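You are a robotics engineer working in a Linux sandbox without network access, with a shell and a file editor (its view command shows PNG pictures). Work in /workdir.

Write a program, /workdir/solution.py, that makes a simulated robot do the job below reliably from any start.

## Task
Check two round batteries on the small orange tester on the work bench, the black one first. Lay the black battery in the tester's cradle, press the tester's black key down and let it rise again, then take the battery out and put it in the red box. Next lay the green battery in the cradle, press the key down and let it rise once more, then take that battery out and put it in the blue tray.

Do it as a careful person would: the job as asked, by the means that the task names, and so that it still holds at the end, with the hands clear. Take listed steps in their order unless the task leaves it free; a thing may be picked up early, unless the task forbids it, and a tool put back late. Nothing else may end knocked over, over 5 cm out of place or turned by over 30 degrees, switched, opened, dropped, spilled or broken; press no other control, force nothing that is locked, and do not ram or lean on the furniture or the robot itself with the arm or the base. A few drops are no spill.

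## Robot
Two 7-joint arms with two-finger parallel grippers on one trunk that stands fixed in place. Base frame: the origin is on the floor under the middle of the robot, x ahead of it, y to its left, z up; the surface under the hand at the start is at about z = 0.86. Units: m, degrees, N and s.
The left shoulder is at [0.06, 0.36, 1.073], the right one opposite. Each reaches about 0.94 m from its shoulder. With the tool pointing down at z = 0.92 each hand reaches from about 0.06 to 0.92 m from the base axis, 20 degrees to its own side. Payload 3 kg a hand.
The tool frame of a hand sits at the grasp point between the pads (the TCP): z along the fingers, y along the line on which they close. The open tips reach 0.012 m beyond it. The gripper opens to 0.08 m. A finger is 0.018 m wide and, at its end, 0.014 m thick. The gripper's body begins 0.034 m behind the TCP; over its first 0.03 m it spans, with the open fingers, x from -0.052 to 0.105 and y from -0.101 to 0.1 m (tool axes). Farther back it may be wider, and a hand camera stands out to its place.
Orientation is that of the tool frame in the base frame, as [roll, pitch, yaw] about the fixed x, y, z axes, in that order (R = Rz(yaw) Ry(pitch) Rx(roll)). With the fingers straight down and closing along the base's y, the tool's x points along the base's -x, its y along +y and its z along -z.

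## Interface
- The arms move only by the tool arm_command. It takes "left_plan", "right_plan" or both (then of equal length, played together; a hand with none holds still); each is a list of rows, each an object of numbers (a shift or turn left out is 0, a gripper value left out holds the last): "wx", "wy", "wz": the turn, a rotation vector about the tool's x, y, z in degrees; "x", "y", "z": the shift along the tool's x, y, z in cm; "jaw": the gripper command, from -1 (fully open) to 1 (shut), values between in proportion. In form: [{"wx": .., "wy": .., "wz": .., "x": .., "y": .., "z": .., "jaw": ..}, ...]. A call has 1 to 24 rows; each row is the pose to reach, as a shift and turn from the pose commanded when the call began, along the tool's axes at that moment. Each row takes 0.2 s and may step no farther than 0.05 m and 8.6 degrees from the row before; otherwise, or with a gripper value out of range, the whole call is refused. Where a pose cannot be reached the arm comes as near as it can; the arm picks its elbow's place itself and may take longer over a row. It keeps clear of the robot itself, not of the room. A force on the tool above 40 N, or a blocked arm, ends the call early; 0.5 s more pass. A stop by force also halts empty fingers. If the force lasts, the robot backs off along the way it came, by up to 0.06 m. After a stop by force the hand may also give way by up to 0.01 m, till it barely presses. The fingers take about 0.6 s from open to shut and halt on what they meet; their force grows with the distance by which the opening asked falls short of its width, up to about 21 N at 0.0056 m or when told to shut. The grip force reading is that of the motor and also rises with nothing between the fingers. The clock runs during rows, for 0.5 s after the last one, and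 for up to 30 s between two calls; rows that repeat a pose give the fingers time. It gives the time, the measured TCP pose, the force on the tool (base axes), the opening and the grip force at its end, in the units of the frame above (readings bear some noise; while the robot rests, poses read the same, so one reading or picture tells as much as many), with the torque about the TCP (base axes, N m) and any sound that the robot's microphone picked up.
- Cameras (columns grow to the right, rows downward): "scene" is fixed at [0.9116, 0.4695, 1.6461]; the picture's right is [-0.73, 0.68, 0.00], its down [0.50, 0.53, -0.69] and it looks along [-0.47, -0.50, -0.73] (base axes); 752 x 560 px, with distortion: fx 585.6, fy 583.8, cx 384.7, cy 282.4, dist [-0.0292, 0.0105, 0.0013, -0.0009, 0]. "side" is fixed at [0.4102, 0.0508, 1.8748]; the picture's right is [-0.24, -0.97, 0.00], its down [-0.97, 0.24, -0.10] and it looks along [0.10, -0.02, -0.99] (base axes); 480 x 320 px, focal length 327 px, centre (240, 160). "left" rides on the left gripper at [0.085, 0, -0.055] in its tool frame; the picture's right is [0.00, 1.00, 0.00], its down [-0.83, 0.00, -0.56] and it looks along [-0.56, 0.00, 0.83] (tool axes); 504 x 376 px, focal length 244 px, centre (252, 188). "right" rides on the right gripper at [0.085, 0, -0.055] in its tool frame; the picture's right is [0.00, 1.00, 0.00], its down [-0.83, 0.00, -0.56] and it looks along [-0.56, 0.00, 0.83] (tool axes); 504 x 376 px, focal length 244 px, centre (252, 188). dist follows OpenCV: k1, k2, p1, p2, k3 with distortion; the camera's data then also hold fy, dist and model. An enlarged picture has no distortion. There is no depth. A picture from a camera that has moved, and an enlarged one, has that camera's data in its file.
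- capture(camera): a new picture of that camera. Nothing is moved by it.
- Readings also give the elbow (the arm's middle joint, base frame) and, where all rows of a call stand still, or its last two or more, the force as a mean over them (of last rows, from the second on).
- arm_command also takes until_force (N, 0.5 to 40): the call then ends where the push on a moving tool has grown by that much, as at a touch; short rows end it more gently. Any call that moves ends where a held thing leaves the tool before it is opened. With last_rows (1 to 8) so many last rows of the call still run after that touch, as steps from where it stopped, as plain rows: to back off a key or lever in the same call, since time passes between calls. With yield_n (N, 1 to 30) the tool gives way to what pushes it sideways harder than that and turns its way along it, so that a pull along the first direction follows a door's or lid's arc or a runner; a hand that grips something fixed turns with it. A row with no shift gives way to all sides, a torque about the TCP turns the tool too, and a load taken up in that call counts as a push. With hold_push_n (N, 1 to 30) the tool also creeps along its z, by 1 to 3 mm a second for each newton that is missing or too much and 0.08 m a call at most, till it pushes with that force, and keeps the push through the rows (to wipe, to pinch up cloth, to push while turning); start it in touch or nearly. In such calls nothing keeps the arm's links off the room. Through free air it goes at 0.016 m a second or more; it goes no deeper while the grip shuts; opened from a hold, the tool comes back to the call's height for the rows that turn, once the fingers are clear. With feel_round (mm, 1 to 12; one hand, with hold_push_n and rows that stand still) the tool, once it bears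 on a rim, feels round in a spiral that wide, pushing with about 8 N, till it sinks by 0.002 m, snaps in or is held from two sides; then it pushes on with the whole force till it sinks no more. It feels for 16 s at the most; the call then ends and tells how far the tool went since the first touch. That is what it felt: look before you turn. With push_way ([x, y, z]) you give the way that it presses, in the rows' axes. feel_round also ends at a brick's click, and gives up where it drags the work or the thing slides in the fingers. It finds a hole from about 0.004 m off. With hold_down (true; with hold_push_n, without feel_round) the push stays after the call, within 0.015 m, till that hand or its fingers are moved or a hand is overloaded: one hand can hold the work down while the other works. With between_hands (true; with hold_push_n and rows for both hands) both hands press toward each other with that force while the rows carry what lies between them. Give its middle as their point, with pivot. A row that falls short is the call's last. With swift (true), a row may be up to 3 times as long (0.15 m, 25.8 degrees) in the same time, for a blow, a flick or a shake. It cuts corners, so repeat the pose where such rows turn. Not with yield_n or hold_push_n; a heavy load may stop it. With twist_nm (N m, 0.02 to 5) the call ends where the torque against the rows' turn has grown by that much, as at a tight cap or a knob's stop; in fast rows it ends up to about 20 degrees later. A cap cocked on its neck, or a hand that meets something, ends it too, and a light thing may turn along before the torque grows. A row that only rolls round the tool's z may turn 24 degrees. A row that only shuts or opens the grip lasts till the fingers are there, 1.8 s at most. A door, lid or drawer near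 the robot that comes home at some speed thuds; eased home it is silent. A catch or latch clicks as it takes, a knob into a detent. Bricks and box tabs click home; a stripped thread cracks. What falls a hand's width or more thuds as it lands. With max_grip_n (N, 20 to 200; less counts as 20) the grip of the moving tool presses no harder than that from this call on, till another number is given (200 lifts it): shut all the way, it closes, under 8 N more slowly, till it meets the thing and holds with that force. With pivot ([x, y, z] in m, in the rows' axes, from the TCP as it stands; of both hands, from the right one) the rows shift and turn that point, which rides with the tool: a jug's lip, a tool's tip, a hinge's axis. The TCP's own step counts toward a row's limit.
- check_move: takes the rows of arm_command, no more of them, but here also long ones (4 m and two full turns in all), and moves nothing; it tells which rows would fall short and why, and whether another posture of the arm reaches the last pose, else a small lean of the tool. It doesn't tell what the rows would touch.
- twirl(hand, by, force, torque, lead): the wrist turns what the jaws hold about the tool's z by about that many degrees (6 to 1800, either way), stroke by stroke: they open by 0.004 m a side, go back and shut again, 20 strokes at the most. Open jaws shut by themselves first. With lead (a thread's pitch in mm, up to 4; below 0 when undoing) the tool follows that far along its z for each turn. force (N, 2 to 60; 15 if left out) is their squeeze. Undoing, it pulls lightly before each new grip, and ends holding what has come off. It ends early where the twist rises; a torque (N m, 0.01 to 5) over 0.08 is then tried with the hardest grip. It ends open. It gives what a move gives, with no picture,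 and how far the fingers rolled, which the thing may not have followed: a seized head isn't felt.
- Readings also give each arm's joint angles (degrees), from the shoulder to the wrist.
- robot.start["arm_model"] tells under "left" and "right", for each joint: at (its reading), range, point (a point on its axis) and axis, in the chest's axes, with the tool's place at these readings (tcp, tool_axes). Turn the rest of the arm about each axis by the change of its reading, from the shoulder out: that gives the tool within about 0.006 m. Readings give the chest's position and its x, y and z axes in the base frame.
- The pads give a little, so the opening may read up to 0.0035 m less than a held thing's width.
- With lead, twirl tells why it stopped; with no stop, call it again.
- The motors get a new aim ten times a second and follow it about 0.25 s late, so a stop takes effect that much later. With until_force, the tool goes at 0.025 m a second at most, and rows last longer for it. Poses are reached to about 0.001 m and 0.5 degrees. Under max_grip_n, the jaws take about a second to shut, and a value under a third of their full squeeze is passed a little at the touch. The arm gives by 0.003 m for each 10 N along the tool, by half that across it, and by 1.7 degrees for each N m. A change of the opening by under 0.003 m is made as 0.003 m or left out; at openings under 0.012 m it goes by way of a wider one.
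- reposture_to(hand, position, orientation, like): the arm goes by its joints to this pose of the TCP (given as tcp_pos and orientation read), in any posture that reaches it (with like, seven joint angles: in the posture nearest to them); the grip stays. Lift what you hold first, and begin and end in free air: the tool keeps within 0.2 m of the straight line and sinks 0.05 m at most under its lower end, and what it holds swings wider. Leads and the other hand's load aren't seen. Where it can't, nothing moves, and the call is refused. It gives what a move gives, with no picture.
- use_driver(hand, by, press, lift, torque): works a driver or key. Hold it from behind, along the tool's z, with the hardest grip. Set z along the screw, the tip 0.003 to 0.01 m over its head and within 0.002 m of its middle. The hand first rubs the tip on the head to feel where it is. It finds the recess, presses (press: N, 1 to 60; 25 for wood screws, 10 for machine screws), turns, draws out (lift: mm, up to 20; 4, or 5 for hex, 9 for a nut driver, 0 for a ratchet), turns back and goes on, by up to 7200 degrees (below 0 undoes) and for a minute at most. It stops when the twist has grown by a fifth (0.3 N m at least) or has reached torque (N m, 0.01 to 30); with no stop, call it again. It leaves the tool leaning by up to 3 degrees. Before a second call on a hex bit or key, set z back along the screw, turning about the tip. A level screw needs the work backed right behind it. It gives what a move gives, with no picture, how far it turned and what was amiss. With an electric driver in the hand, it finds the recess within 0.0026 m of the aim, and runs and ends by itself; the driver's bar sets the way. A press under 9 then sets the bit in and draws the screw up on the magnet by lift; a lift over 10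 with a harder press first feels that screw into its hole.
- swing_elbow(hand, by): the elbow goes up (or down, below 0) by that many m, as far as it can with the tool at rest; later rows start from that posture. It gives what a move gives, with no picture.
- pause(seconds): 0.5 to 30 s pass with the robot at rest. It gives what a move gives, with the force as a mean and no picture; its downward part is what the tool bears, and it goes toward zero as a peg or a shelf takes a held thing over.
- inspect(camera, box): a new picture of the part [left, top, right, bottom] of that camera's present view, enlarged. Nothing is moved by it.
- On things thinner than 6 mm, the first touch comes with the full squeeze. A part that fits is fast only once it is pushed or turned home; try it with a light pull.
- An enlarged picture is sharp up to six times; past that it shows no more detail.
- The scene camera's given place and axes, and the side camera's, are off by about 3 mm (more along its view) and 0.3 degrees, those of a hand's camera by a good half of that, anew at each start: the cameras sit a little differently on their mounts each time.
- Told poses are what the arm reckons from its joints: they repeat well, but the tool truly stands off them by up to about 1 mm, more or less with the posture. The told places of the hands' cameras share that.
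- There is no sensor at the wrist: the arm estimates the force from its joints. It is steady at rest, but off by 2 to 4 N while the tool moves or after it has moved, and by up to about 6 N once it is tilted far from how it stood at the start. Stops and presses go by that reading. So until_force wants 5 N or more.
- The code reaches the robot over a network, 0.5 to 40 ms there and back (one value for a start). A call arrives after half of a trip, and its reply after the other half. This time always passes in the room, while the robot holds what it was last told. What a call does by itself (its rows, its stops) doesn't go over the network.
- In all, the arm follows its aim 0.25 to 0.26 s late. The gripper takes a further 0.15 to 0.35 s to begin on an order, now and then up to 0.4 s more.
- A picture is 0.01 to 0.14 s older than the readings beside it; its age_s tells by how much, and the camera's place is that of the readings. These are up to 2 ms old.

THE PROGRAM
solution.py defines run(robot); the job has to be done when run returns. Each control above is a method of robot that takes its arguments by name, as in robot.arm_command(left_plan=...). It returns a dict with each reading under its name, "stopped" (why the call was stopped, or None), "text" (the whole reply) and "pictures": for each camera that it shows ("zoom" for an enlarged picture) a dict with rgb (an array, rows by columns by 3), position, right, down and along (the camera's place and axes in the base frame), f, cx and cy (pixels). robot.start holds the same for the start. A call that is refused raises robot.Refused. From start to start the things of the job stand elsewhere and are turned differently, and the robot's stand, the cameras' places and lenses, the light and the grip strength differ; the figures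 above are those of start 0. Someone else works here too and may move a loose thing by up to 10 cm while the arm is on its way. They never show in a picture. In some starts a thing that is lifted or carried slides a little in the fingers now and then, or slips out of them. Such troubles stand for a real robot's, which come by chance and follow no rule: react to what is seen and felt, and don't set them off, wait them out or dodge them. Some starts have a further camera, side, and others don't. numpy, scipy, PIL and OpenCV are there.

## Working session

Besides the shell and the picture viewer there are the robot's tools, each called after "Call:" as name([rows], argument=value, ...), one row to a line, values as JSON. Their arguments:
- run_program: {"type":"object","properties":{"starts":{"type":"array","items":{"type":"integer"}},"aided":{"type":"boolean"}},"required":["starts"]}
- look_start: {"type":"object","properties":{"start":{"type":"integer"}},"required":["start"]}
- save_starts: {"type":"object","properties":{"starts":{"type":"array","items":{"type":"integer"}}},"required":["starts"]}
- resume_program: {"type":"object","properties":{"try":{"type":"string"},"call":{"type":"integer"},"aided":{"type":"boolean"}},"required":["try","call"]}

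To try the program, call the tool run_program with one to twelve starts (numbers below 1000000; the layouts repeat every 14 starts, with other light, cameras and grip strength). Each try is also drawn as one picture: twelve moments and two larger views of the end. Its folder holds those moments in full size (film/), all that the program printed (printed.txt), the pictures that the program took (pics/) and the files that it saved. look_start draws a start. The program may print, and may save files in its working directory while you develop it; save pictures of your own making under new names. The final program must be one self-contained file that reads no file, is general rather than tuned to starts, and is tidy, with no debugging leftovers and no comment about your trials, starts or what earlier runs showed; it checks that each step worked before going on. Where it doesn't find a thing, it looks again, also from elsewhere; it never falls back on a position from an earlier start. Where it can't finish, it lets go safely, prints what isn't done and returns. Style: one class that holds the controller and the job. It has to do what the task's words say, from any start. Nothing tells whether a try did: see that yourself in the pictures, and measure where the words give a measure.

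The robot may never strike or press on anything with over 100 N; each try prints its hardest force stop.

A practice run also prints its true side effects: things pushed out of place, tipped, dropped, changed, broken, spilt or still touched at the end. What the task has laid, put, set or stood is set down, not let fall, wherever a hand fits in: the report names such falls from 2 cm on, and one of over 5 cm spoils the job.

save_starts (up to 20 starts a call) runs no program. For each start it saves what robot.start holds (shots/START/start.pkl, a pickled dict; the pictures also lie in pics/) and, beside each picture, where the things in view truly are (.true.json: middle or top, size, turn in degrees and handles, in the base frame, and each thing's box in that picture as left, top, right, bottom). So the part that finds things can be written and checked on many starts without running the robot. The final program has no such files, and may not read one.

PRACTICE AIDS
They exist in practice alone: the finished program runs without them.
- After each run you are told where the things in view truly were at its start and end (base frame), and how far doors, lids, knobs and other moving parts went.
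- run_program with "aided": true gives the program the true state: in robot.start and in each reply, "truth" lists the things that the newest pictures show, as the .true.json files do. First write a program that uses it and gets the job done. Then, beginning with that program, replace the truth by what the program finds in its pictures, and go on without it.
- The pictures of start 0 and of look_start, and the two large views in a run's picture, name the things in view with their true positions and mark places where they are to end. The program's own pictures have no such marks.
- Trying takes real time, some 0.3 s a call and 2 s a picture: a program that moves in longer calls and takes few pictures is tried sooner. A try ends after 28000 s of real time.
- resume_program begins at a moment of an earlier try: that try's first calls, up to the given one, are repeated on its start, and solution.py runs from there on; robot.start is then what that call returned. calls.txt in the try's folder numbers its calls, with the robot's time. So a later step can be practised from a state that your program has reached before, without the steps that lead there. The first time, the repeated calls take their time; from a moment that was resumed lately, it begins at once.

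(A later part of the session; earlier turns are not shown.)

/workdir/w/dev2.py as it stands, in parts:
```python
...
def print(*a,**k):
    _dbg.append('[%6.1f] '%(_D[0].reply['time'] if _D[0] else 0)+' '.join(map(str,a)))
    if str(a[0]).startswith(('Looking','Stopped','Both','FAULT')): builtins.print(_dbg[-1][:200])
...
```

Call:
run_program(starts=[119,120,121,122,123,124,125])

```text
start 119: the program ran to its end; ended at 273 s after 160 calls; force stops 0; side effects: none; picture: runs/032_start119/film.png
truly, at the start (base frame, m): battery middle [0.621, -0.143, 0.867], turned 94.0 degrees; battery tester cradle top [0.765, -0.042, 0.882], turned -98.0 degrees; battery test button middle [0.765, -0.082, 0.888], slid to -0.0 (shut 0.0, open 0.003); spent battery box middle [0.563, -0.245, 0.882], turned -15.0 degrees; rechargeable battery middle [0.373, 0.177, 0.867], turned -112.0 degrees; battery tray top [0.67, 0.1, 0.863], turned -90.0 degrees; soap scrap middle [0.66, -0.39, 0.868], turned 98.0 degrees; soap scrap middle [0.66, -0.44, 0.868], turned 90.0 degrees; print button middle [0.8, -0.268, 0.919], slid to -0.0 (shut 0.0, open 0.003); soap scrap dish middle [0.66, -0.44, 0.867], turned -87.0 degrees; uv steriliser start button middle [0.797, 0.225, 0.934], slid to -0.0 (shut 0.0, open 0.003); label word dial middle [0.808, -0.204, 0.927], turned to -0.0 degrees (shut -60.0, open 60.0); rechargeable battery middle [0.67, 0.145, 0.87], turned -174.0 degrees; toothbrush middle [0.63, 0.302, 0.867], turned 94.0 degrees; baby soother middle [0.71, 0.235, 0.878], turned 110.0 degrees; rechargeable battery middle [0.67, 0.1, 0.87], turned -177.0 degrees
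truly, at the end (base frame, m): battery middle [0.563, -0.246, 0.87], turned 60.0 degrees; battery tester cradle top [0.765, -0.041, 0.882], turned -98.0 degrees; battery test button middle [0.765, -0.082, 0.888], slid to -0.0 (shut 0.0, open 0.003); spent battery box middle [0.563, -0.245, 0.882], turned -15.0 degrees; rechargeable battery middle [0.67, 0.059, 0.87], turned 60.0 degrees; battery tray top [0.67, 0.1, 0.863], turned -90.0 degrees; nine-volt battery middle [0.65, 0.66, 0.868], turned -100.0 degrees; reading glasses middle [0.65, 0.5, 0.868], turned 98.0 degrees; soap scrap middle [0.66, -0.49, 0.868], turned 82.0 degrees; soap scrap middle [0.66, -0.44, 0.868], turned 90.0 degrees; soap scrap dish middle [0.66, -0.44, 0.867], turned -87.0 degrees
truly, parts that move: battery test button slides from 0 (shut) to 3 (open) mm: -0 at the start, -0 to 3 on the way, -0 at the end; print button slides from 0 (shut) to 3 (open) mm: -0 at the start, -0 to -0 on the way, -0 at the end; uv steriliser start button slides from 0 (shut) to 3 (open) mm: -0 at the start, -0 to -0 on the way, -0 at the end; label word dial turns from -60 (shut) to 60 (open) degrees: -0 at the start, -0 to -0 on the way, -0 at the end; uv steriliser lid turns from 0 (shut) to 105 (open) degrees: -0 at the start, -0 to -0 on the way, -0 at the end; ultrasonic cleaner start button slides from 0 (shut) to 3 (open) mm: -0 at the start, -0 to -0 on the way, -0 at the end; bench inner left top drawer slides from 0 (shut) to 347 (open) mm: 0 at the start, 0 to 0 on the way, 0 at the end; bench inner right top drawer slides from 0 (shut) to 347 (open) mm: 0 at the start, 0 to 0 on the way, 0 at the end
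Both batteries are checked and put away.

start 120: the program ran to its end; ended at 272 s after 163 calls; force stops 0; side effects: none; picture: runs/032_start120/film.png
truly, at the start (base frame, m): battery middle [0.46, -0.18, 0.867], turned 118.0 degrees; battery tester cradle top [0.715, 0.008, 0.882], turned -98.0 degrees; battery test button middle [0.715, -0.032, 0.888], slid to -0.0 (shut 0.0, open 0.003); spent battery box middle [0.632, -0.185, 0.882], turned 66.0 degrees; rechargeable battery middle [0.321, 0.046, 0.867], turned 112.0 degrees; battery tray top [0.62, 0.15, 0.863], turned -90.0 degrees; print button middle [0.75, -0.218, 0.919], slid to -0.0 (shut 0.0, open 0.003); soap scrap middle [0.61, -0.34, 0.868], turned 98.0 degrees; label word dial middle [0.758, -0.154, 0.927], turned to -0.0 degrees (shut -60.0, open 60.0); uv steriliser start button middle [0.747, 0.275, 0.934], slid to -0.0 (shut 0.0, open 0.003); rechargeable battery middle [0.62, 0.195, 0.87], turned -174.0 degrees; soap scrap middle [0.61, -0.39, 0.868], turned 90.0 degrees; baby soother middle [0.66, 0.285, 0.878], turned 110.0 degrees; soap scrap dish middle [0.61, -0.39, 0.867], turned -87.0 degrees; rechargeable battery middle [0.62, 0.15, 0.87], turned -177.0 degrees; toothbrush middle [0.58, 0.352, 0.867], turned 94.0 degrees
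truly, at the end (base frame, m): battery middle [0.632, -0.185, 0.87], turned 6.0 degrees; battery tester cradle top [0.715, 0.008, 0.882], turned -98.0 degrees; battery test button middle [0.715, -0.033, 0.888], slid to -0.0 (shut 0.0, open 0.003); spent battery box middle [0.632, -0.185, 0.882], turned 66.0 degrees; rechargeable battery middle [0.62, 0.116, 0.87], turned 60.0 degrees; battery tray top [0.62, 0.15, 0.863], turned -90.0 degrees; reading glasses middle [0.6, 0.55, 0.868], turned 98.0 degrees; torch switch middle [0.641, -0.711, 0.904], slid to -0.0 (shut 0.0, open 0.012); soap scrap middle [0.61, -0.44, 0.868], turned 82.0 degrees; torch crank middle [0.64, -0.776, 0.917], turned to 0.0 degrees (shut 0.0, open 360.0); ultrasonic cleaner start button middle [0.725, 0.552, 0.98], slid to -0.0 (shut 0.0, open 0.003); toothbrush middle [0.58, 0.352, 0.867], turned 94.0 degrees; wind-up torch middle [0.658, -0.743, 0.883], turned -75.0 degrees; soap scrap middle [0.61, -0.39, 0.868], turned 90.0 degrees; soap scrap dish middle [0.61, -0.39, 0.867], turned -87.0 degrees; bench far right top drawer middle [0.475, -0.62, 0.706], slid to 0.0 (shut 0.0, open 0.347)
truly, parts that move: battery test button slides from 0 (shut) to 3 (open) mm: -0 at the start, -0 to 3 on the way, -0 at the end; print button slides from 0 (shut) to 3 (open) mm: -0 at the start, -0 to -0 on the way, -0 at the end; label word dial turns from -60 (shut) to 60 (open) degrees: -0 at the start, -0 to -0 on the way, -0 at the end; uv steriliser start button slides from 0 (shut) to 3 (open) mm: -0 at the start, -0 to -0 on the way, -0 at the end; uv steriliser lid turns from 0 (shut) to 105 (open) degrees: -0 at the start, -0 to -0 on the way, -0 at the end; ultrasonic cleaner start button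 slides from 0 (shut) to 3 (open) mm: -0 at the start, -0 to -0 on the way, -0 at the end; label printer lid turns from 0 (shut) to 105 (open) degrees: -0 at the start, -0 to -0 on the way, -0 at the end; press ram slides from 0 (shut) to 80 (open) mm: -0 at the start, -0 to -0 on the way, -0 at the end
Both batteries are checked and put away.

start 121: the program ran to its end; ended at 273 s after 162 calls; force stops 0; side effects: none; picture: runs/032_start121/film.png
truly, at the start (base frame, m): battery middle [0.43, -0.164, 0.867], turned 47.0 degrees; battery tester cradle top [0.715, 0.008, 0.882], turned -98.0 degrees; battery test button middle [0.715, -0.032, 0.888], slid to -0.0 (shut 0.0, open 0.003); spent battery box middle [0.584, -0.102, 0.882], turned -89.0 degrees; rechargeable battery middle [0.469, 0.25, 0.867], turned 47.0 degrees; battery tray top [0.62, 0.15, 0.863], turned -90.0 degrees; uv steriliser start button middle [0.747, 0.275, 0.934], slid to -0.0 (shut 0.0, open 0.003); rechargeable battery middle [0.62, 0.195, 0.87], turned -174.0 degrees; baby soother middle [0.66, 0.285, 0.878], turned 110.0 degrees; rechargeable battery middle [0.62, 0.15, 0.87], turned -177.0 degrees; uv steriliser lid middle [0.819, 0.35, 0.939], turned to -0.0 degrees (shut 0.0, open 105.0); battery tray middle [0.62, 0.15, 0.868], turned -90.0 degrees; uv steriliser box middle [0.806, 0.35, 0.897], turned -90.0 degrees; toothbrush middle [0.58, 0.352, 0.867], turned 94.0 degrees; print button middle [0.75, -0.218, 0.919], slid to -0.0 (shut 0.0, open 0.003); battery charger middle [0.8, 0.135, 0.876], turned -90.0 degrees
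truly, at the end (base frame, m): battery middle [0.584, -0.101, 0.87], turned 31.0 degrees; battery tester cradle top [0.715, 0.008, 0.882], turned -98.0 degrees; battery test button middle [0.715, -0.032, 0.888], slid to -0.0 (shut 0.0, open 0.003); spent battery box middle [0.584, -0.102, 0.882], turned -89.0 degrees; rechargeable battery middle [0.62, 0.116, 0.87], turned 60.0 degrees; battery tray top [0.62, 0.15, 0.863], turned -90.0 degrees; reading glasses middle [0.6, 0.55, 0.868], turned 98.0 degrees; nine-volt battery middle [0.6, 0.71, 0.868], turned -100.0 degrees; torch switch middle [0.641, -0.71, 0.904], slid to -0.0 (shut 0.0, open 0.012); soap scrap middle [0.61, -0.44, 0.868], turned 82.0 degrees; torch crank middle [0.641, -0.776, 0.917], turned to 0.0 degrees (shut 0.0, open 360.0); ultrasonic cleaner start button middle [0.725, 0.552, 0.98], slid to -0.0 (shut 0.0, open 0.003); toothbrush middle [0.58, 0.352, 0.867], turned 94.0 degrees; wind-up torch middle [0.658, -0.742, 0.883], turned -75.0 degrees; soap scrap middle [0.61, -0.39, 0.868], turned 90.0 degrees; soap scrap dish middle [0.61, -0.39, 0.867], turned -87.0 degrees
truly, parts that move: battery test button slides from 0 (shut) to 3 (open) mm: -0 at the start, -0 to 3 on the way, -0 at the end; uv steriliser start button slides from 0 (shut) to 3 (open) mm: -0 at the start, -0 to -0 on the way, -0 at the end; uv steriliser lid turns from 0 (shut) to 105 (open) degrees: -0 at the start, -0 to -0 on the way, -0 at the end; print button slides from 0 (shut) to 3 (open) mm: -0 at the start, -0 to -0 on the way, -0 at the end; torch switch slides from 0 (shut) to 12 (open) mm: -0 at the start, -0 to -0 on the way, -0 at the end; torch crank turns from 0 (shut) to 360 (open) degrees: 0 at the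 start, 0 to 0 on the way, 0 at the end; ultrasonic cleaner start button slides from 0 (shut) to 3 (open) mm: -0 at the start, -0 to -0 on the way, -0 at the end; label word dial turns from -60 (shut) to 60 (open) degrees: -0 at the start, -0 to -0 on the way, -0 at the end
Both batteries are checked and put away.

start 122: the program ran to its end; ended at 272 s after 161 calls; force stops 0; side effects: none; picture: runs/032_start122/film.png
truly, at the start (base frame, m): battery middle [0.452, -0.133, 0.867], turned -64.0 degrees; battery tester cradle top [0.765, 0.008, 0.882], turned -98.0 degrees; battery test button middle [0.765, -0.032, 0.888], slid to -0.0 (shut 0.0, open 0.003); spent battery box middle [0.638, -0.214, 0.882], turned -34.0 degrees; rechargeable battery middle [0.535, 0.046, 0.867], turned 65.0 degrees; battery tray top [0.67, 0.15, 0.863], turned -90.0 degrees; soap scrap middle [0.66, -0.34, 0.868], turned 98.0 degrees; print button middle [0.8, -0.218, 0.919], slid to -0.0 (shut 0.0, open 0.003); label word dial middle [0.808, -0.154, 0.927], turned to -0.0 degrees (shut -60.0, open 60.0); soap scrap middle [0.66, -0.39, 0.868], turned 90.0 degrees; rechargeable battery middle [0.67, 0.195, 0.87], turned -174.0 degrees; soap scrap dish middle [0.66, -0.39, 0.867], turned -87.0 degrees; rechargeable battery middle [0.67, 0.15, 0.87], turned -177.0 degrees; toothbrush middle [0.63, 0.352, 0.867], turned 94.0 degrees; battery tray middle [0.67, 0.15, 0.868], turned -90.0 degrees; tape cassette middle [0.77, -0.335, 0.87], turned -90.0 degrees
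truly, at the end (base frame, m): battery middle [0.638, -0.214, 0.87], turned 26.0 degrees; battery tester cradle top [0.765, 0.008, 0.882], turned -98.0 degrees; battery test button middle [0.765, -0.032, 0.888], slid to -0.0 (shut 0.0, open 0.003); spent battery box middle [0.638, -0.214, 0.882], turned -34.0 degrees; rechargeable battery middle [0.671, 0.109, 0.87], turned 60.0 degrees; battery tray top [0.67, 0.15, 0.863], turned -90.0 degrees; torch switch middle [0.691, -0.71, 0.904], slid to -0.0 (shut 0.0, open 0.012); soap scrap middle [0.66, -0.44, 0.868], turned 82.0 degrees; torch crank middle [0.691, -0.776, 0.917], turned to 0.0 degrees (shut 0.0, open 360.0)
truly, parts that move: battery test button slides from 0 (shut) to 3 (open) mm: -0 at the start, -0 to 3 on the way, -0 at the end; print button slides from 0 (shut) to 3 (open) mm: -0 at the start, -0 to -0 on the way, -0 at the end; label word dial turns from -60 (shut) to 60 (open) degrees: -0 at the start, -0 to -0 on the way, -0 at the end; uv steriliser start button slides from 0 (shut) to 3 (open) mm: -0 at the start, -0 to -0 on the way, -0 at the end; uv steriliser lid turns from 0 (shut) to 105 (open) degrees: -0 at the start, -0 to -0 on the way, -0 at the end; torch crank turns from 0 (shut) to 360 (open) degrees: 0 at the start, 0 to 0 on the way, 0 at the end; bench inner left top drawer slides from 0 (shut) to 347 (open) mm: 0 at the start, 0 to 0 on the way, 0 at the end; ultrasonic cleaner start button slides from 0 (shut) to 3 (open) mm: -0 at the start, -0 to -0 on the way, -0 at the end
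Both batteries are checked and put away.

start 123: the program ran to its end; ended at 264 s after 158 calls; force stops 1, the hardest at 40 N; side effects: none; picture: runs/032_start123/film.png
truly, at the start (base frame, m): battery middle [0.681, -0.197, 0.867], turned -134.0 degrees; battery tester cradle top [0.765, 0.008, 0.882], turned -98.0 degrees; battery test button middle [0.765, -0.032, 0.888], slid to -0.0 (shut 0.0, open 0.003); spent battery box middle [0.475, -0.286, 0.882], turned -25.0 degrees; rechargeable battery middle [0.432, 0.131, 0.867], turned 49.0 degrees; battery tray top [0.67, 0.15, 0.863], turned -90.0 degrees; soap scrap middle [0.66, -0.34, 0.868], turned 98.0 degrees; rechargeable battery middle [0.67, 0.195, 0.87], turned -174.0 degrees; rechargeable battery middle [0.67, 0.15, 0.87], turned -177.0 degrees; battery tray middle [0.67, 0.15, 0.868], turned -90.0 degrees; soap scrap middle [0.66, -0.39, 0.868], turned 90.0 degrees; soap scrap dish middle [0.66, -0.39, 0.867], turned -87.0 degrees; uv steriliser start button middle [0.797, 0.275, 0.934], slid to -0.0 (shut 0.0, open 0.003); soap scrap middle [0.66, -0.44, 0.868], turned 82.0 degrees; baby soother middle [0.71, 0.285, 0.878], turned 110.0 degrees; print button middle [0.8, -0.218, 0.919], slid to -0.0 (shut 0.0, open 0.003)
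truly, at the end (base frame, m): battery middle [0.476, -0.287, 0.87], turned 51.0 degrees; battery tester cradle top [0.765, 0.008, 0.882], turned -98.0 degrees; battery test button middle [0.765, -0.032, 0.888], slid to -0.0 (shut 0.0, open 0.003); spent battery box middle [0.475, -0.286, 0.882], turned -25.0 degrees; rechargeable battery middle [0.669, 0.109, 0.87], turned 60.0 degrees; battery tray top [0.67, 0.15, 0.863], turned -90.0 degrees; reading glasses middle [0.65, 0.55, 0.868], turned 98.0 degrees; torch switch middle [0.691, -0.711, 0.904], slid to -0.0 (shut 0.0, open 0.012); soap scrap middle [0.66, -0.44, 0.868], turned 82.0 degrees; torch crank middle [0.69, -0.776, 0.917], turned to 0.0 degrees (shut 0.0, open 360.0)
truly, parts that move: battery test button slides from 0 (shut) to 3 (open) mm: -0 at the start, -0 to 3 on the way, -0 at the end; uv steriliser start button slides from 0 (shut) to 3 (open) mm: -0 at the start, -0 to -0 on the way, -0 at the end; print button slides from 0 (shut) to 3 (open) mm: -0 at the start, -0 to -0 on the way, -0 at the end; uv steriliser lid turns from 0 (shut) to 105 (open) degrees: -0 at the start, -0 to -0 on the way, -0 at the end; torch switch slides from 0 (shut) to 12 (open) mm: -0 at the start, -0 to -0 on the way, -0 at the end; torch crank turns from 0 (shut) to 360 (open) degrees: 0 at the start, 0 to 0 on the way, 0 at the end; bench inner left top drawer slides from 0 (shut) to 347 (open) mm: 0 at the start, 0 to 0 on the way, 0 at the end; ultrasonic cleaner start button slides from 0 (shut) to 3 (open) mm: -0 at the start, -0 to -0 on the way, -0 at the end
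Both batteries are checked and put away.

start 124: the program ran to its end; ended at 308 s after 188 calls; force stops 0; side effects: none; picture: runs/032_start124/film.png
truly, at the start (base frame, m): battery middle [0.718, -0.257, 0.867], turned -80.0 degrees; battery tester cradle top [0.765, -0.042, 0.882], turned -98.0 degrees; battery test button middle [0.765, -0.082, 0.888], slid to -0.0 (shut 0.0, open 0.003); spent battery box middle [0.591, -0.276, 0.882], turned 8.0 degrees; rechargeable battery middle [0.479, -0.146, 0.867], turned 164.0 degrees; battery tray top [0.67, 0.1, 0.863], turned -90.0 degrees; rechargeable battery middle [0.67, 0.145, 0.87], turned -174.0 degrees; rechargeable battery middle [0.67, 0.1, 0.87], turned -177.0 degrees; battery tray middle [0.67, 0.1, 0.868], turned -90.0 degrees; soap scrap middle [0.66, -0.39, 0.868], turned 98.0 degrees; toothbrush middle [0.63, 0.302, 0.867], turned 94.0 degrees; baby soother middle [0.71, 0.235, 0.878], turned 110.0 degrees; soap scrap middle [0.66, -0.44, 0.868], turned 90.0 degrees; soap scrap dish middle [0.66, -0.44, 0.867], turned -87.0 degrees; uv steriliser start button middle [0.797, 0.225, 0.934], slid to -0.0 (shut 0.0, open 0.003); soap scrap middle [0.66, -0.49, 0.868], turned 82.0 degrees
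truly, at the end (base frame, m): battery middle [0.591, -0.278, 0.87], turned 67.0 degrees; battery tester cradle top [0.765, -0.043, 0.882], turned -99.0 degrees; battery test button middle [0.765, -0.083, 0.888], slid to -0.0 (shut 0.0, open 0.003); spent battery box middle [0.591, -0.276, 0.882], turned 8.0 degrees; rechargeable battery middle [0.67, 0.064, 0.87], turned 60.0 degrees; battery tray top [0.67, 0.1, 0.863], turned -90.0 degrees; nine-volt battery middle [0.65, 0.66, 0.868], turned -100.0 degrees; reading glasses middle [0.65, 0.5, 0.868], turned 98.0 degrees; soap scrap middle [0.66, -0.49, 0.868], turned 82.0 degrees; soap scrap middle [0.66, -0.44, 0.868], turned 90.0 degrees; soap scrap dish middle [0.66, -0.44, 0.867], turned -87.0 degrees; smoke detector test button middle [0.659, 0.809, 0.896], slid to -0.0 (shut 0.0, open 0.003)
truly, parts that move: battery test button slides from 0 (shut) to 3 (open) mm: -0 at the start, -0 to 3 on the way, -0 at the end; uv steriliser start button slides from 0 (shut) to 3 (open) mm: -0 at the start, -0 to -0 on the way, -0 at the end; uv steriliser lid turns from 0 (shut) to 105 (open) degrees: -0 at the start, -0 to -0 on the way, -0 at the end; smoke detector test button slides from 0 (shut) to 3 (open) mm: -0 at the start, -0 to -0 on the way, -0 at the end; bench inner left top drawer slides from 0 (shut) to 347 (open) mm: 0 at the start, 0 to 0 on the way, 0 at the end; ultrasonic cleaner start button slides from 0 (shut) to 3 (open) mm: -0 at the start, -0 to -0 on the way, -0 at the end; label word dial turns from -60 (shut) to 60 (open) degrees: -0 at the start, -0 to -0 on the way, -0 at the end; print button slides from 0 (shut) to 3 (open) mm: -0 at the start, -0 to -0 on the way, -0 at the end
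Both batteries are checked and put away.

start 125: the program ran to its end; ended at 279 s after 164 calls; force stops 0; side effects: none; picture: runs/032_start125/film.png
truly, at the start (base frame, m): battery middle [0.445, -0.041, 0.867], turned -143.0 degrees; battery tester cradle top [0.765, -0.042, 0.882], turned -98.0 degrees; battery test button middle [0.765, -0.082, 0.888], slid to -0.0 (shut 0.0, open 0.003); spent battery box middle [0.492, -0.119, 0.882], turned 179.0 degrees; rechargeable battery middle [0.39, 0.075, 0.867], turned -32.0 degrees; battery tray top [0.67, 0.1, 0.863], turned -90.0 degrees; uv steriliser start button middle [0.797, 0.225, 0.934], slid to -0.0 (shut 0.0, open 0.003); baby soother middle [0.71, 0.235, 0.878], turned 110.0 degrees; label word dial middle [0.808, -0.204, 0.927], turned to -0.0 degrees (shut -60.0, open 60.0); rechargeable battery middle [0.67, 0.145, 0.87], turned -174.0 degrees; print button middle [0.8, -0.268, 0.919], slid to -0.0 (shut 0.0, open 0.003); toothbrush middle [0.63, 0.302, 0.867], turned 94.0 degrees; soap scrap middle [0.66, -0.39, 0.868], turned 98.0 degrees; uv steriliser lid middle [0.869, 0.3, 0.939], turned to -0.0 degrees (shut 0.0, open 105.0); rechargeable battery middle [0.67, 0.1, 0.87], turned -177.0 degrees; battery tray middle [0.67, 0.1, 0.868], turned -90.0 degrees
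truly, at the end (base frame, m): battery middle [0.492, -0.118, 0.87], turned -77.0 degrees; battery tester cradle top [0.765, -0.042, 0.882], turned -98.0 degrees; battery test button middle [0.765, -0.083, 0.888], slid to -0.0 (shut 0.0, open 0.003); spent battery box middle [0.492, -0.119, 0.882], turned 179.0 degrees; rechargeable battery middle [0.669, 0.065, 0.87], turned 60.0 degrees; battery tray top [0.67, 0.1, 0.863], turned -90.0 degrees; reading glasses middle [0.65, 0.5, 0.868], turned 98.0 degrees; soap scrap middle [0.66, -0.49, 0.868], turned 82.0 degrees; soap scrap middle [0.66, -0.44, 0.868], turned 90.0 degrees; soap scrap dish middle [0.66, -0.44, 0.867], turned -87.0 degrees
truly, parts that move: battery test button slides from 0 (shut) to 3 (open) mm: -0 at the start, -0 to 3 on the way, -0 at the end; uv steriliser start button slides from 0 (shut) to 3 (open) mm: -0 at the start, -0 to -0 on the way, -0 at the end; label word dial turns from -60 (shut) to 60 (open) degrees: -0 at the start, -0 to -0 on the way, -0 at the end; print button slides from 0 (shut) to 3 (open) mm: -0 at the start, -0 to -0 on the way, -0 at the end; uv steriliser lid turns from 0 (shut) to 105 (open) degrees: -0 at the start, -0 to -0 on the way, -0 at the end; ultrasonic cleaner start button slides from 0 (shut) to 3 (open) mm: -0 at the start, -0 to -0 on the way, -0 at the end; bench inner left top drawer slides from 0 (shut) to 347 (open) mm: 0 at the start, 0 to 0 on the way, 0 at the end; ultrasonic cleaner lid turns from 0 (shut) to 105 (open) degrees: -0 at the start, -0 to -0 on the way, -0 at the end
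Both batteries are checked and put away.
```

View /workdir/runs/031_start113/film.png

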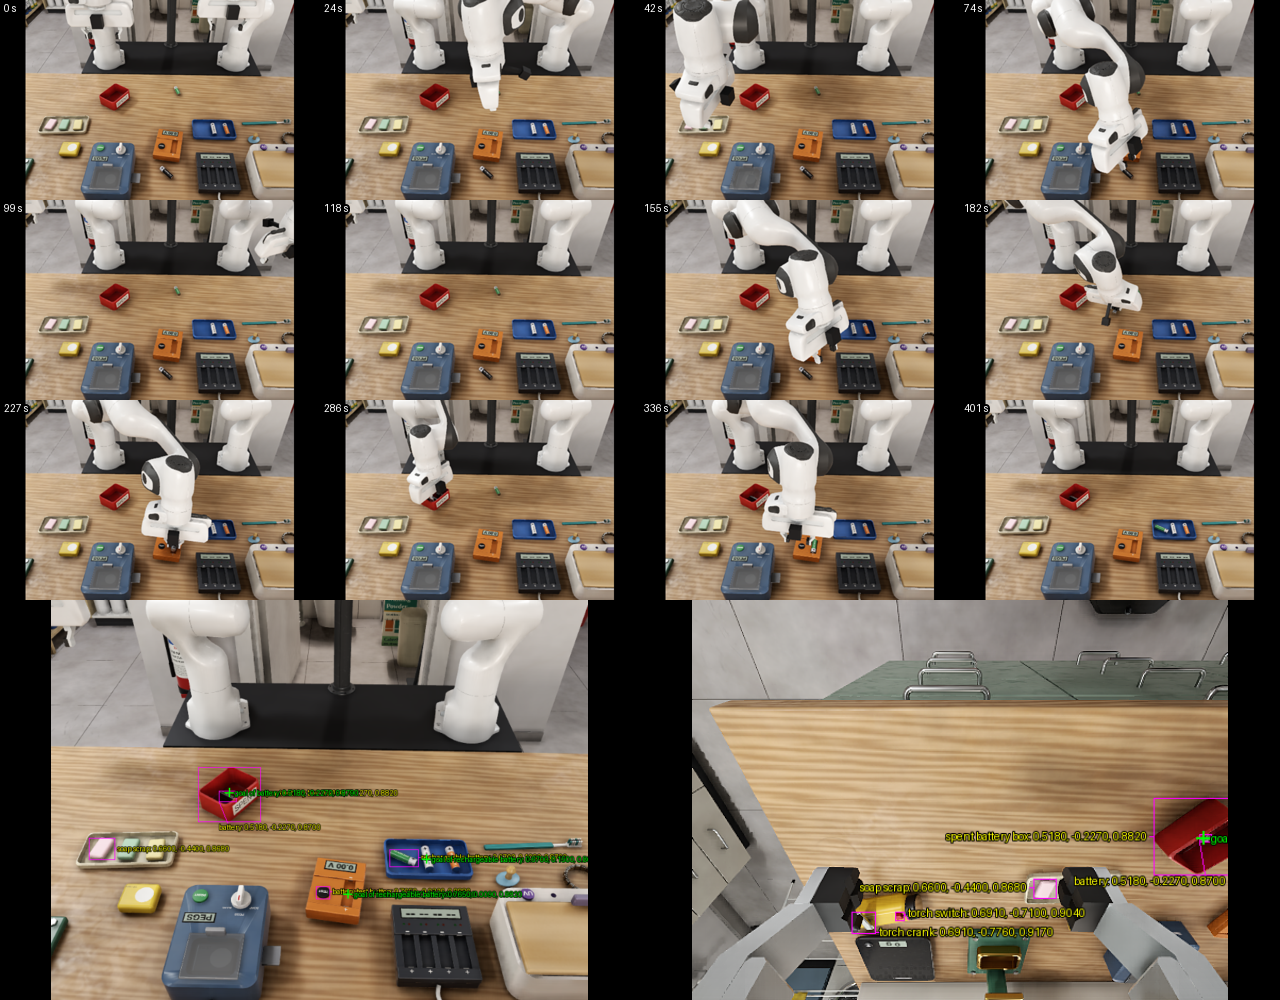

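```bash
cd /workdir/runs/031_start113; ls; cut -c1-170 calls.txt | sed -n 1,130p
```

```text
calls.txt
film
film.png
pics
printed.txt
solution.py
1 3.1 s arm_command
2 6.4 s arm_command
3 9.5 s arm_command
4 9.5 s capture
5 11.8 s arm_command
6 11.8 s capture
7 14.0 s arm_command
8 14.0 s capture
9 17.5 s arm_command
10 17.5 s capture
11 21.1 s arm_command
12 21.1 s capture
13 24.4 s arm_command
14 24.4 s capture
15 27.1 s arm_command
16 27.2 s capture
17 31.2 s arm_command
18 34.3 s arm_command
19 34.3 s capture
20 36.6 s arm_command
21 36.6 s capture
22 38.8 s arm_command
23 38.8 s capture
24 42.3 s arm_command
25 42.3 s capture
26 45.9 s arm_command
27 45.9 s capture
28 49.2 s arm_command
29 49.2 s capture
30 51.9 s arm_command
31 52.0 s capture
32 56.1 s arm_command
33 69.3 s arm_command
34 70.7 s arm_command
35 70.7 s inspect
36 72.2 s arm_command
37 72.2 s inspect
38 74.4 s arm_command
39 77.3 s arm_command
40 79.8 s arm_command
41 81.5 s arm_command
42 84.0 s arm_command
43 86.0 s arm_command
44 87.5 s arm_command
45 88.8 s arm_command
46 93.8 s arm_command
47 96.9 s arm_command
48 96.9 s capture
49 99.2 s arm_command
50 99.2 s capture
51 101.3 s arm_command
52 101.4 s capture
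53 104.9 s arm_command
54 104.9 s capture
55 108.4 s arm_command
56 108.5 s capture
57 111.8 s arm_command
58 111.8 s capture
59 114.5 s arm_command
60 114.5 s capture
61 118.4 s arm_command
62 121.5 s arm_command
63 121.5 s capture
64 123.9 s arm_command
65 123.9 s capture
66 126.0 s arm_command
67 126.0 s capture
68 129.6 s arm_command
69 129.6 s capture
70 133.1 s arm_command
71 133.1 s capture
72 136.4 s arm_command
73 136.4 s capture
74 139.2 s arm_command
75 139.2 s capture
76 143.1 s arm_command
77 154.8 s arm_command
78 156.1 s arm_command
79 156.1 s inspect
80 157.7 s arm_command
81 157.7 s inspect
82 159.4 s arm_command
83 162.0 s arm_command
84 163.1 s arm_command
85 164.2 s arm_command
86 165.4 s arm_command
87 167.9 s arm_command
88 169.6 s arm_command
89 171.5 s arm_command
90 172.6 s arm_command
91 177.8 s arm_command
92 177.8 s inspect
93 179.3 s arm_command
94 181.8 s arm_command
95 183.0 s arm_command
96 184.1 s arm_command
97 185.2 s arm_command
98 187.3 s arm_command
99 188.9 s arm_command
100 190.8 s arm_command
101 191.9 s arm_command
102 193.2 s arm_command
103 193.2 s inspect
104 194.8 s arm_command
105 194.8 s inspect
106 196.6 s swing_elbow
107 201.9 s arm_command
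108 203.6 s arm_command
109 203.6 s inspect
110 205.2 s arm_command
111 205.2 s inspect
112 207.0 s arm_command
113 209.2 s arm_command
114 210.3 s arm_command
115 211.4 s arm_command
116 212.5 s arm_command
117 215.1 s arm_command
118 216.6 s arm_command
119 218.1 s arm_command
120 220.0 s arm_command
121 221.2 s arm_command
122 223.7 s arm_command
123 223.7 s inspect
124 223.8 s capture
125 225.2 s arm_command
126 227.2 s arm_command
127 228.3 s arm_command
128 230.4 s arm_command
129 232.1 s arm_command
130 234.1 s arm_command
```

```bash
cd /workdir; ls runs/031_start113/pics | head -80 | tr '\n' ' '; echo; ls runs/031_start113/film; ls runs/032_start124/pics | tr '\n' ' '
```

```text
000_left.json 000_left.png 000_right.json 000_right.png 000_scene.json 000_scene.png 000_side.json 000_side.png 005_left.json 005_left.png 008_left.json 008_left.png 010_left.json 010_left.png 013_left.json 013_left.png 015_left.json 015_left.png 018_left.json 018_left.png 020_left.json 020_left.png 024_right.json 024_right.png 027_right.json 027_right.png 029_right.json 029_right.png 032_right.json 032_right.png 034_right.json 034_right.png 037_right.json 037_right.png 039_right.json 039_right.png 045_zoom.json 045_zoom.png 047_zoom.json 047_zoom.png 062_left.json 062_left.png 065_left.json 065_left.png 067_left.json 067_left.png 070_left.json 070_left.png 072_left.json 072_left.png 075_left.json 075_left.png 077_left.json 077_left.png 081_right.json 081_right.png 083_right.json 083_right.png 086_right.json 086_right.png 088_right.json 088_right.png 091_right.json 091_right.png 093_right.json 093_right.png 095_right.json 095_right.png 101_zoom.json 101_zoom.png 103_zoom.json 103_zoom.png 116_zoom.json 116_zoom.png 129_zoom.json 129_zoom.png 131_zoom.json 131_zoom.png 136_zoom.json 136_zoom.png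 
00_0s.png
01_24s.png
02_42s.png
03_74s.png
04_99s.png
05_118s.png
06_155s.png
07_182s.png
08_227s.png
09_286s.png
10_336s.png
11_401s.png
000_left.json 000_left.png 000_right.json 000_right.png 000_scene.json 000_scene.png 000_side.json 000_side.png 005_left.json 005_left.png 008_left.json 008_left.png 010_left.json 010_left.png 013_left.json 013_left.png 015_left.json 015_left.png 018_left.json 018_left.png 020_left.json 020_left.png 024_right.json 024_right.png 027_right.json 027_right.png 029_right.json 029_right.png 032_right.json 032_right.png 034_right.json 034_right.png 037_right.json 037_right.png 039_right.json 039_right.png 044_zoom.json 044_zoom.png 046_zoom.json 046_zoom.png 058_zoom.json 058_zoom.png 071_zoom.json 071_zoom.png 074_zoom.json 074_zoom.png 076_zoom.json 076_zoom.png 079_zoom.json 079_zoom.png 090_zoom.json 090_zoom.png 091_right.json 091_right.png 100_zoom.json 100_zoom.png 102_zoom.json 102_zoom.png 105_right.json 105_right.png 109_zoom.json 109_zoom.png 111_zoom.json 111_zoom.png 114_zoom.json 114_zoom.png 118_zoom.json 118_zoom.png 120_zoom.json 120_zoom.png 130_zoom.json 130_zoom.png 131_right.json 131_right.png 140_zoom.json 140_zoom.png 143_zoom.json 143_zoom.png 145_zoom.json 145_zoom.png 147_zoom.json 147_zoom.png 161_zoom.json 161_zoom.png 162_right.json 162_right.png 174_zoom.json 174_zoom.png 176_zoom.json 176_zoom.png 178_right.json 178_right.png 182_zoom.json 182_zoom.png 185_zoom.json 185_zoom.png 187_zoom.json 187_zoom.png 192_zoom.json 192_zoom.png 194_zoom.json 194_zoom.png 204_zoom.json 204_zoom.png 205_right.json 205_right.png 217_zoom.json 217_zoom.png 219_zoom.json 219_zoom.png 
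```

```bash
cd /workdir; cat > w/keys.py <<'EOF'
# sheet of the three display pictures round each key press (idle, pressed, released)
import sys,glob,os,re
from PIL import Image,ImageDraw
rows=[]
for d in sys.argv[2:]:
    fs=sorted(glob.glob(d+'/pics/*.png'))
    names=[os.path.basename(f) for f in fs]
    picks=[]
    for i,n in enumerate(names):
        if i>18 and 'zoom' not in n and i+3<len(names) and all('zoom' in names[i+k] for k in (1,2,3)):
            a=int(n[:3]); p=int(names[i-1][:3]); b=int(names[i+1][:3])
            if a-p>1 and b-a<9: picks+=fs[i+1:i+4]
    rows.append((d,picks))
W=150
sheet=Image.new('RGB',(W*6*2,(W*3//4+12)*((len(rows)+1)//2)))
dr=ImageDraw.Draw(sheet)
for r,(d,p) in enumerate(rows):
    x0=(r%2)*W*6; y0=(r//2)*(W*3//4+12)
    dr.text((x0,y0),d+' n=%d'%len(p))
    for k,f in enumerate(p[:6]):
        sheet.paste(Image.open(f).resize((W-3,W*3//4)),(x0+k*W,y0+12))
sheet.save(sys.argv[1])
EOF
python w/keys.py w/keys1.png runs/031_* runs/032_*
python - <<'PY'
from PIL import Image
d='/workdir/runs/031_start113/pics/'
fs=['045_zoom','047_zoom','101_zoom','103_zoom','116_zoom']
s=Image.new('RGB',(300*5,260))
for k,f in enumerate(fs): s.paste(Image.open(d+f+'.png').resize((298,260)),(300*k,0))
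s.save('/workdir/w/slip113.png')
PY
```

```text
(no output)
```

View /workdir/w/keys1.png

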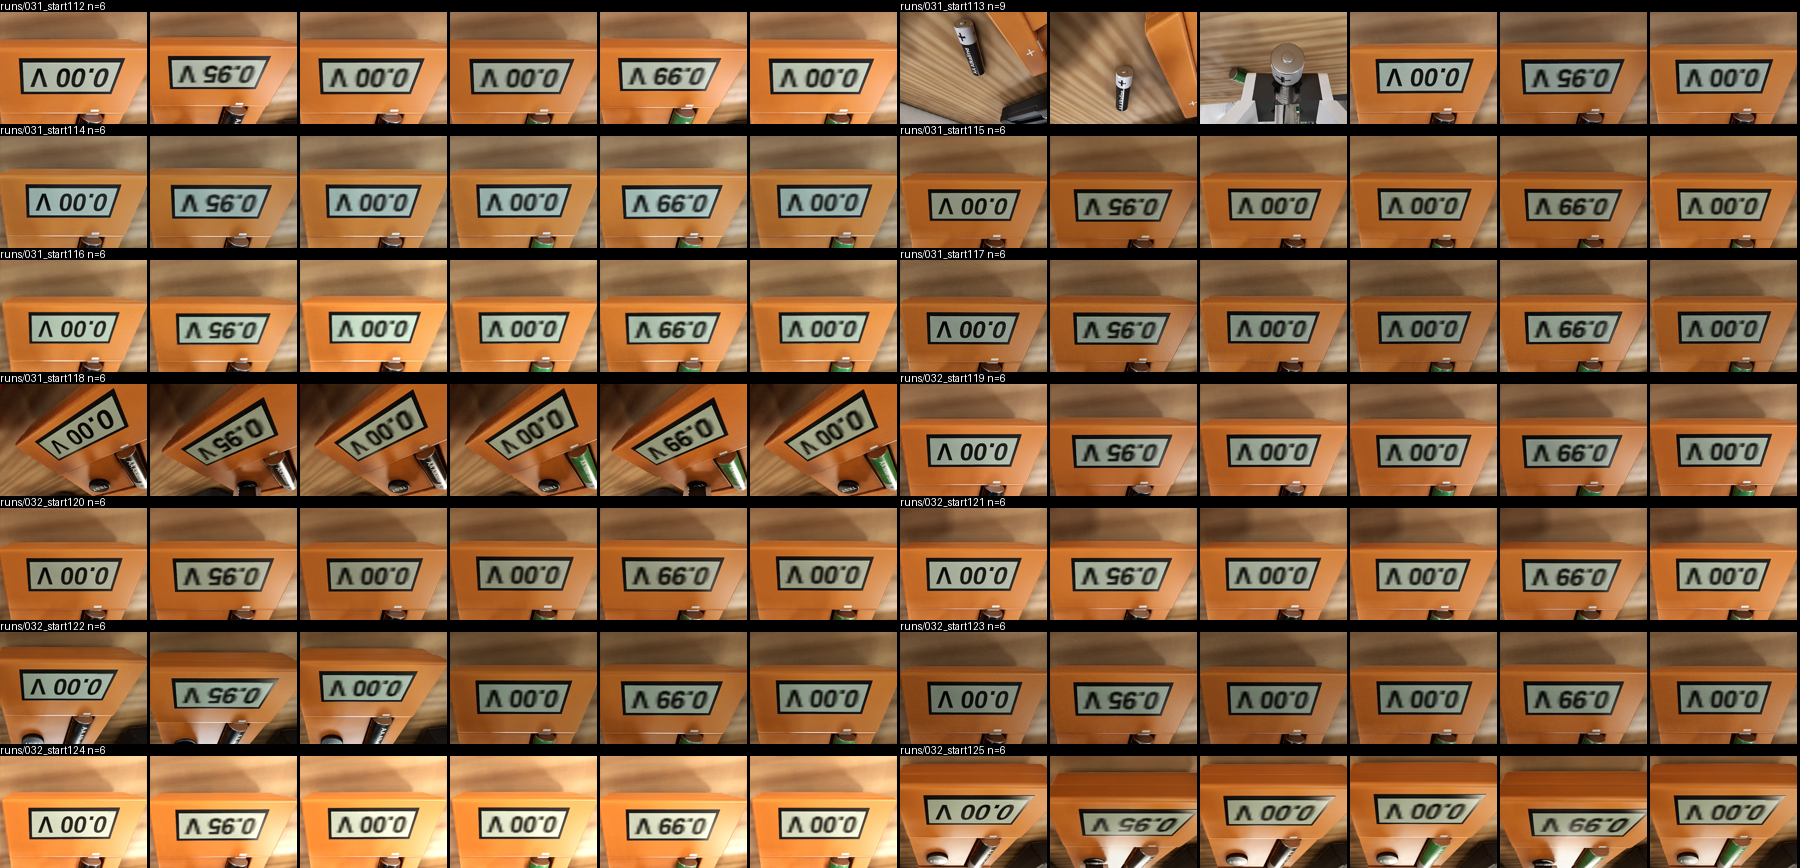

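View /workdir/w/slip113.png

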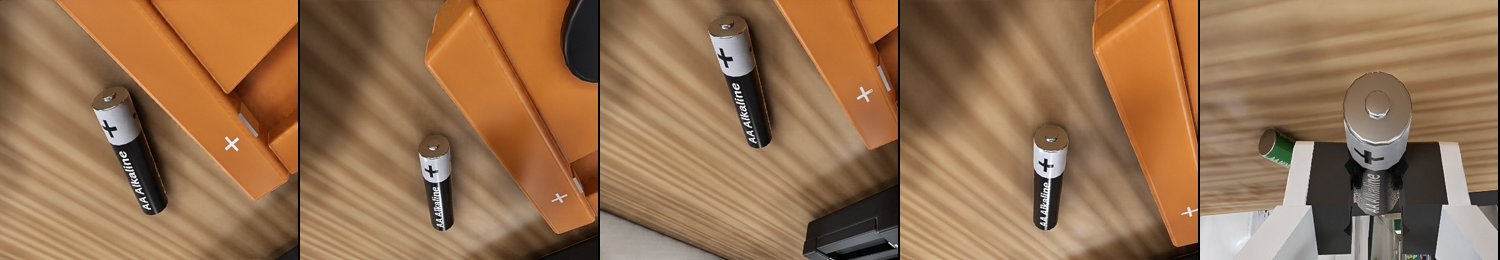

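```bash
cd /workdir; cp solution.py w/final_v1.py; cat > solution.py <<'EOF'
def show(r):
    print({k:r[k] for k in r if k.startswith('right_') and 'elbow' not in k and 'joint' not in k}, r.get('heard'), r.get('stopped'))
def run(robot):
    show(robot.start)
    robot.inspect(camera='right', box=[152,120,352,300])
    import numpy as np
    from scipy.spatial.transform import Rotation
    R=Rotation.from_euler('xyz',robot.start['right_orientation'],degrees=True).as_matrix()
    def up(d,n):
        rows=[dict(zip('xyz',map(float,100*np.array([0,0,d*k/n])@R))) for k in range(1,n+1)]
        return rows
    r=robot.arm_command(right_plan=up(0.0075,5)+up(0.0075,1)*2); show(r)
    robot.inspect(camera='right', box=[152,120,352,300])
    r=robot.arm_command(right_plan=up(0.0225,3)); show(r)
    robot.inspect(camera='right', box=[152,120,352,300])
EOF
```

```text
(no output)
```

Call:
resume_program(try="031_start113", call=42)

```text
start 113: the program ran to its end; ended at 87 s after 5 calls; force stops 0; side effects: none; picture: runs/033_start113/film.png
truly, at the start (base frame, m): battery middle [0.847, -0.015, 0.867], turned -134.0 degrees; battery tester cradle top [0.765, 0.008, 0.882], turned -98.0 degrees; battery test button middle [0.765, -0.032, 0.888], slid to -0.0 (shut 0.0, open 0.003); spent battery box middle [0.518, -0.227, 0.882], turned 147.0 degrees; rechargeable battery middle [0.456, 0.025, 0.867], turned -162.0 degrees; battery tray top [0.67, 0.15, 0.863], turned -90.0 degrees; soap scrap middle [0.66, -0.34, 0.868], turned 98.0 degrees; rechargeable battery middle [0.67, 0.15, 0.87], turned -177.0 degrees; rechargeable battery middle [0.67, 0.195, 0.87], turned -174.0 degrees; soap scrap middle [0.66, -0.39, 0.868], turned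 90.0 degrees; battery tray middle [0.67, 0.15, 0.868], turned -90.0 degrees; print button middle [0.8, -0.218, 0.919], slid to -0.0 (shut 0.0, open 0.003); soap scrap dish middle [0.66, -0.39, 0.867], turned -87.0 degrees; label word dial middle [0.808, -0.154, 0.927], turned to -0.0 degrees (shut -60.0, open 60.0); soap scrap middle [0.66, -0.44, 0.868], turned 82.0 degrees; toothbrush middle [0.63, 0.352, 0.867], turned 94.0 degrees
truly, at the end (base frame, m): battery middle [0.849, -0.017, 0.867], turned -134.0 degrees; battery tester cradle top [0.765, 0.008, 0.882], turned -98.0 degrees; battery test button middle [0.765, -0.032, 0.888], slid to -0.0 (shut 0.0, open 0.003); spent battery box middle [0.518, -0.227, 0.882], turned 147.0 degrees; rechargeable battery middle [0.456, 0.025, 0.867], turned -162.0 degrees; battery tray top [0.67, 0.15, 0.863], turned -90.0 degrees; battery tester middle [0.75, -0.01, 0.875], turned -98.0 degrees; label word dial middle [0.808, -0.155, 0.927], turned to 0.0 degrees (shut -60.0, open 60.0); battery charger middle [0.85, 0.135, 0.876], turned -90.0 degrees; label printer middle [0.86, -0.168, 0.889], turned -89.0 degrees; label printer lid middle [0.898, -0.18, 0.923], turned to -0.0 degrees (shut 0.0, open 105.0); label printer cord middle [1.011, -0.117, 0.874]; print button middle [0.8, -0.219, 0.919], slid to -0.0 (shut 0.0, open 0.003); label printer plug middle [1.078, -0.09, 0.955], turned -90.0 degrees; battery charger cord middle [1.003, 0.171, 0.873]; rechargeable battery middle [0.67, 0.15, 0.87], turned -177.0 degrees
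truly, parts that move: battery test button slides from 0 (shut) to 3 (open) mm: -0 at the start, -0 to -0 on the way, -0 at the end; print button slides from 0 (shut) to 3 (open) mm: -0 at the start, -0 to -0 on the way, -0 at the end; label word dial turns from -60 (shut) to 60 (open) degrees: -0 at the start, -0 to -0 on the way, 0 at the end; uv steriliser start button slides from 0 (shut) to 3 (open) mm: -0 at the start, -0 to -0 on the way, -0 at the end; torch crank turns from 0 (shut) to 360 (open) degrees: 0 at the start, 0 to 0 on the way, 0 at the end; ultrasonic cleaner start button slides from 0 (shut) to 3 (open) mm: -0 at the start, -0 to -0 on the way, -0 at the end; uv steriliser lid turns from 0 (shut) to 105 (open) degrees: -0 at the start, -0 to -0 on the way, -0 at the end; label printer lid turns from 0 (shut) to 105 (open) degrees: -0 at the start, -0 to -0 on the way, -0 at the end
{'right_tcp_pos': [0.846, -0.0112, 0.8876], 'right_orientation': [-173.1, 17.5, -123.2], 'right_ft_force': [-0.5, 0.6, 0.8], 'right_mean force': [-0.43, 0.61, 1.02], 'right_torque': [-0.04, -0.06, 0.05], 'right_finger_gap': 0.008, 'right_finger_force': 0.1} None None
{'right_tcp_pos': [0.8463, -0.0106, 0.8885], 'right_orientation': [-173.3, 18.4, -123.4], 'right_ft_force': [1.6, 7.1, 7.6], 'right_mean force': [1.61, 7.08, 7.44], 'right_torque': [-0.86, 0.29, -0.2], 'right_finger_gap': 0.008, 'right_finger_force': 0.0} None None
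{'right_tcp_pos': [0.8478, -0.0142, 0.9053], 'right_orientation': [-173.6, 19.9, -123.4], 'right_ft_force': [0.0, 0.1, -0.7], 'right_torque': [0.14, -0.13, -0.02], 'right_finger_gap': 0.008, 'right_finger_force': 0.1} None None
```

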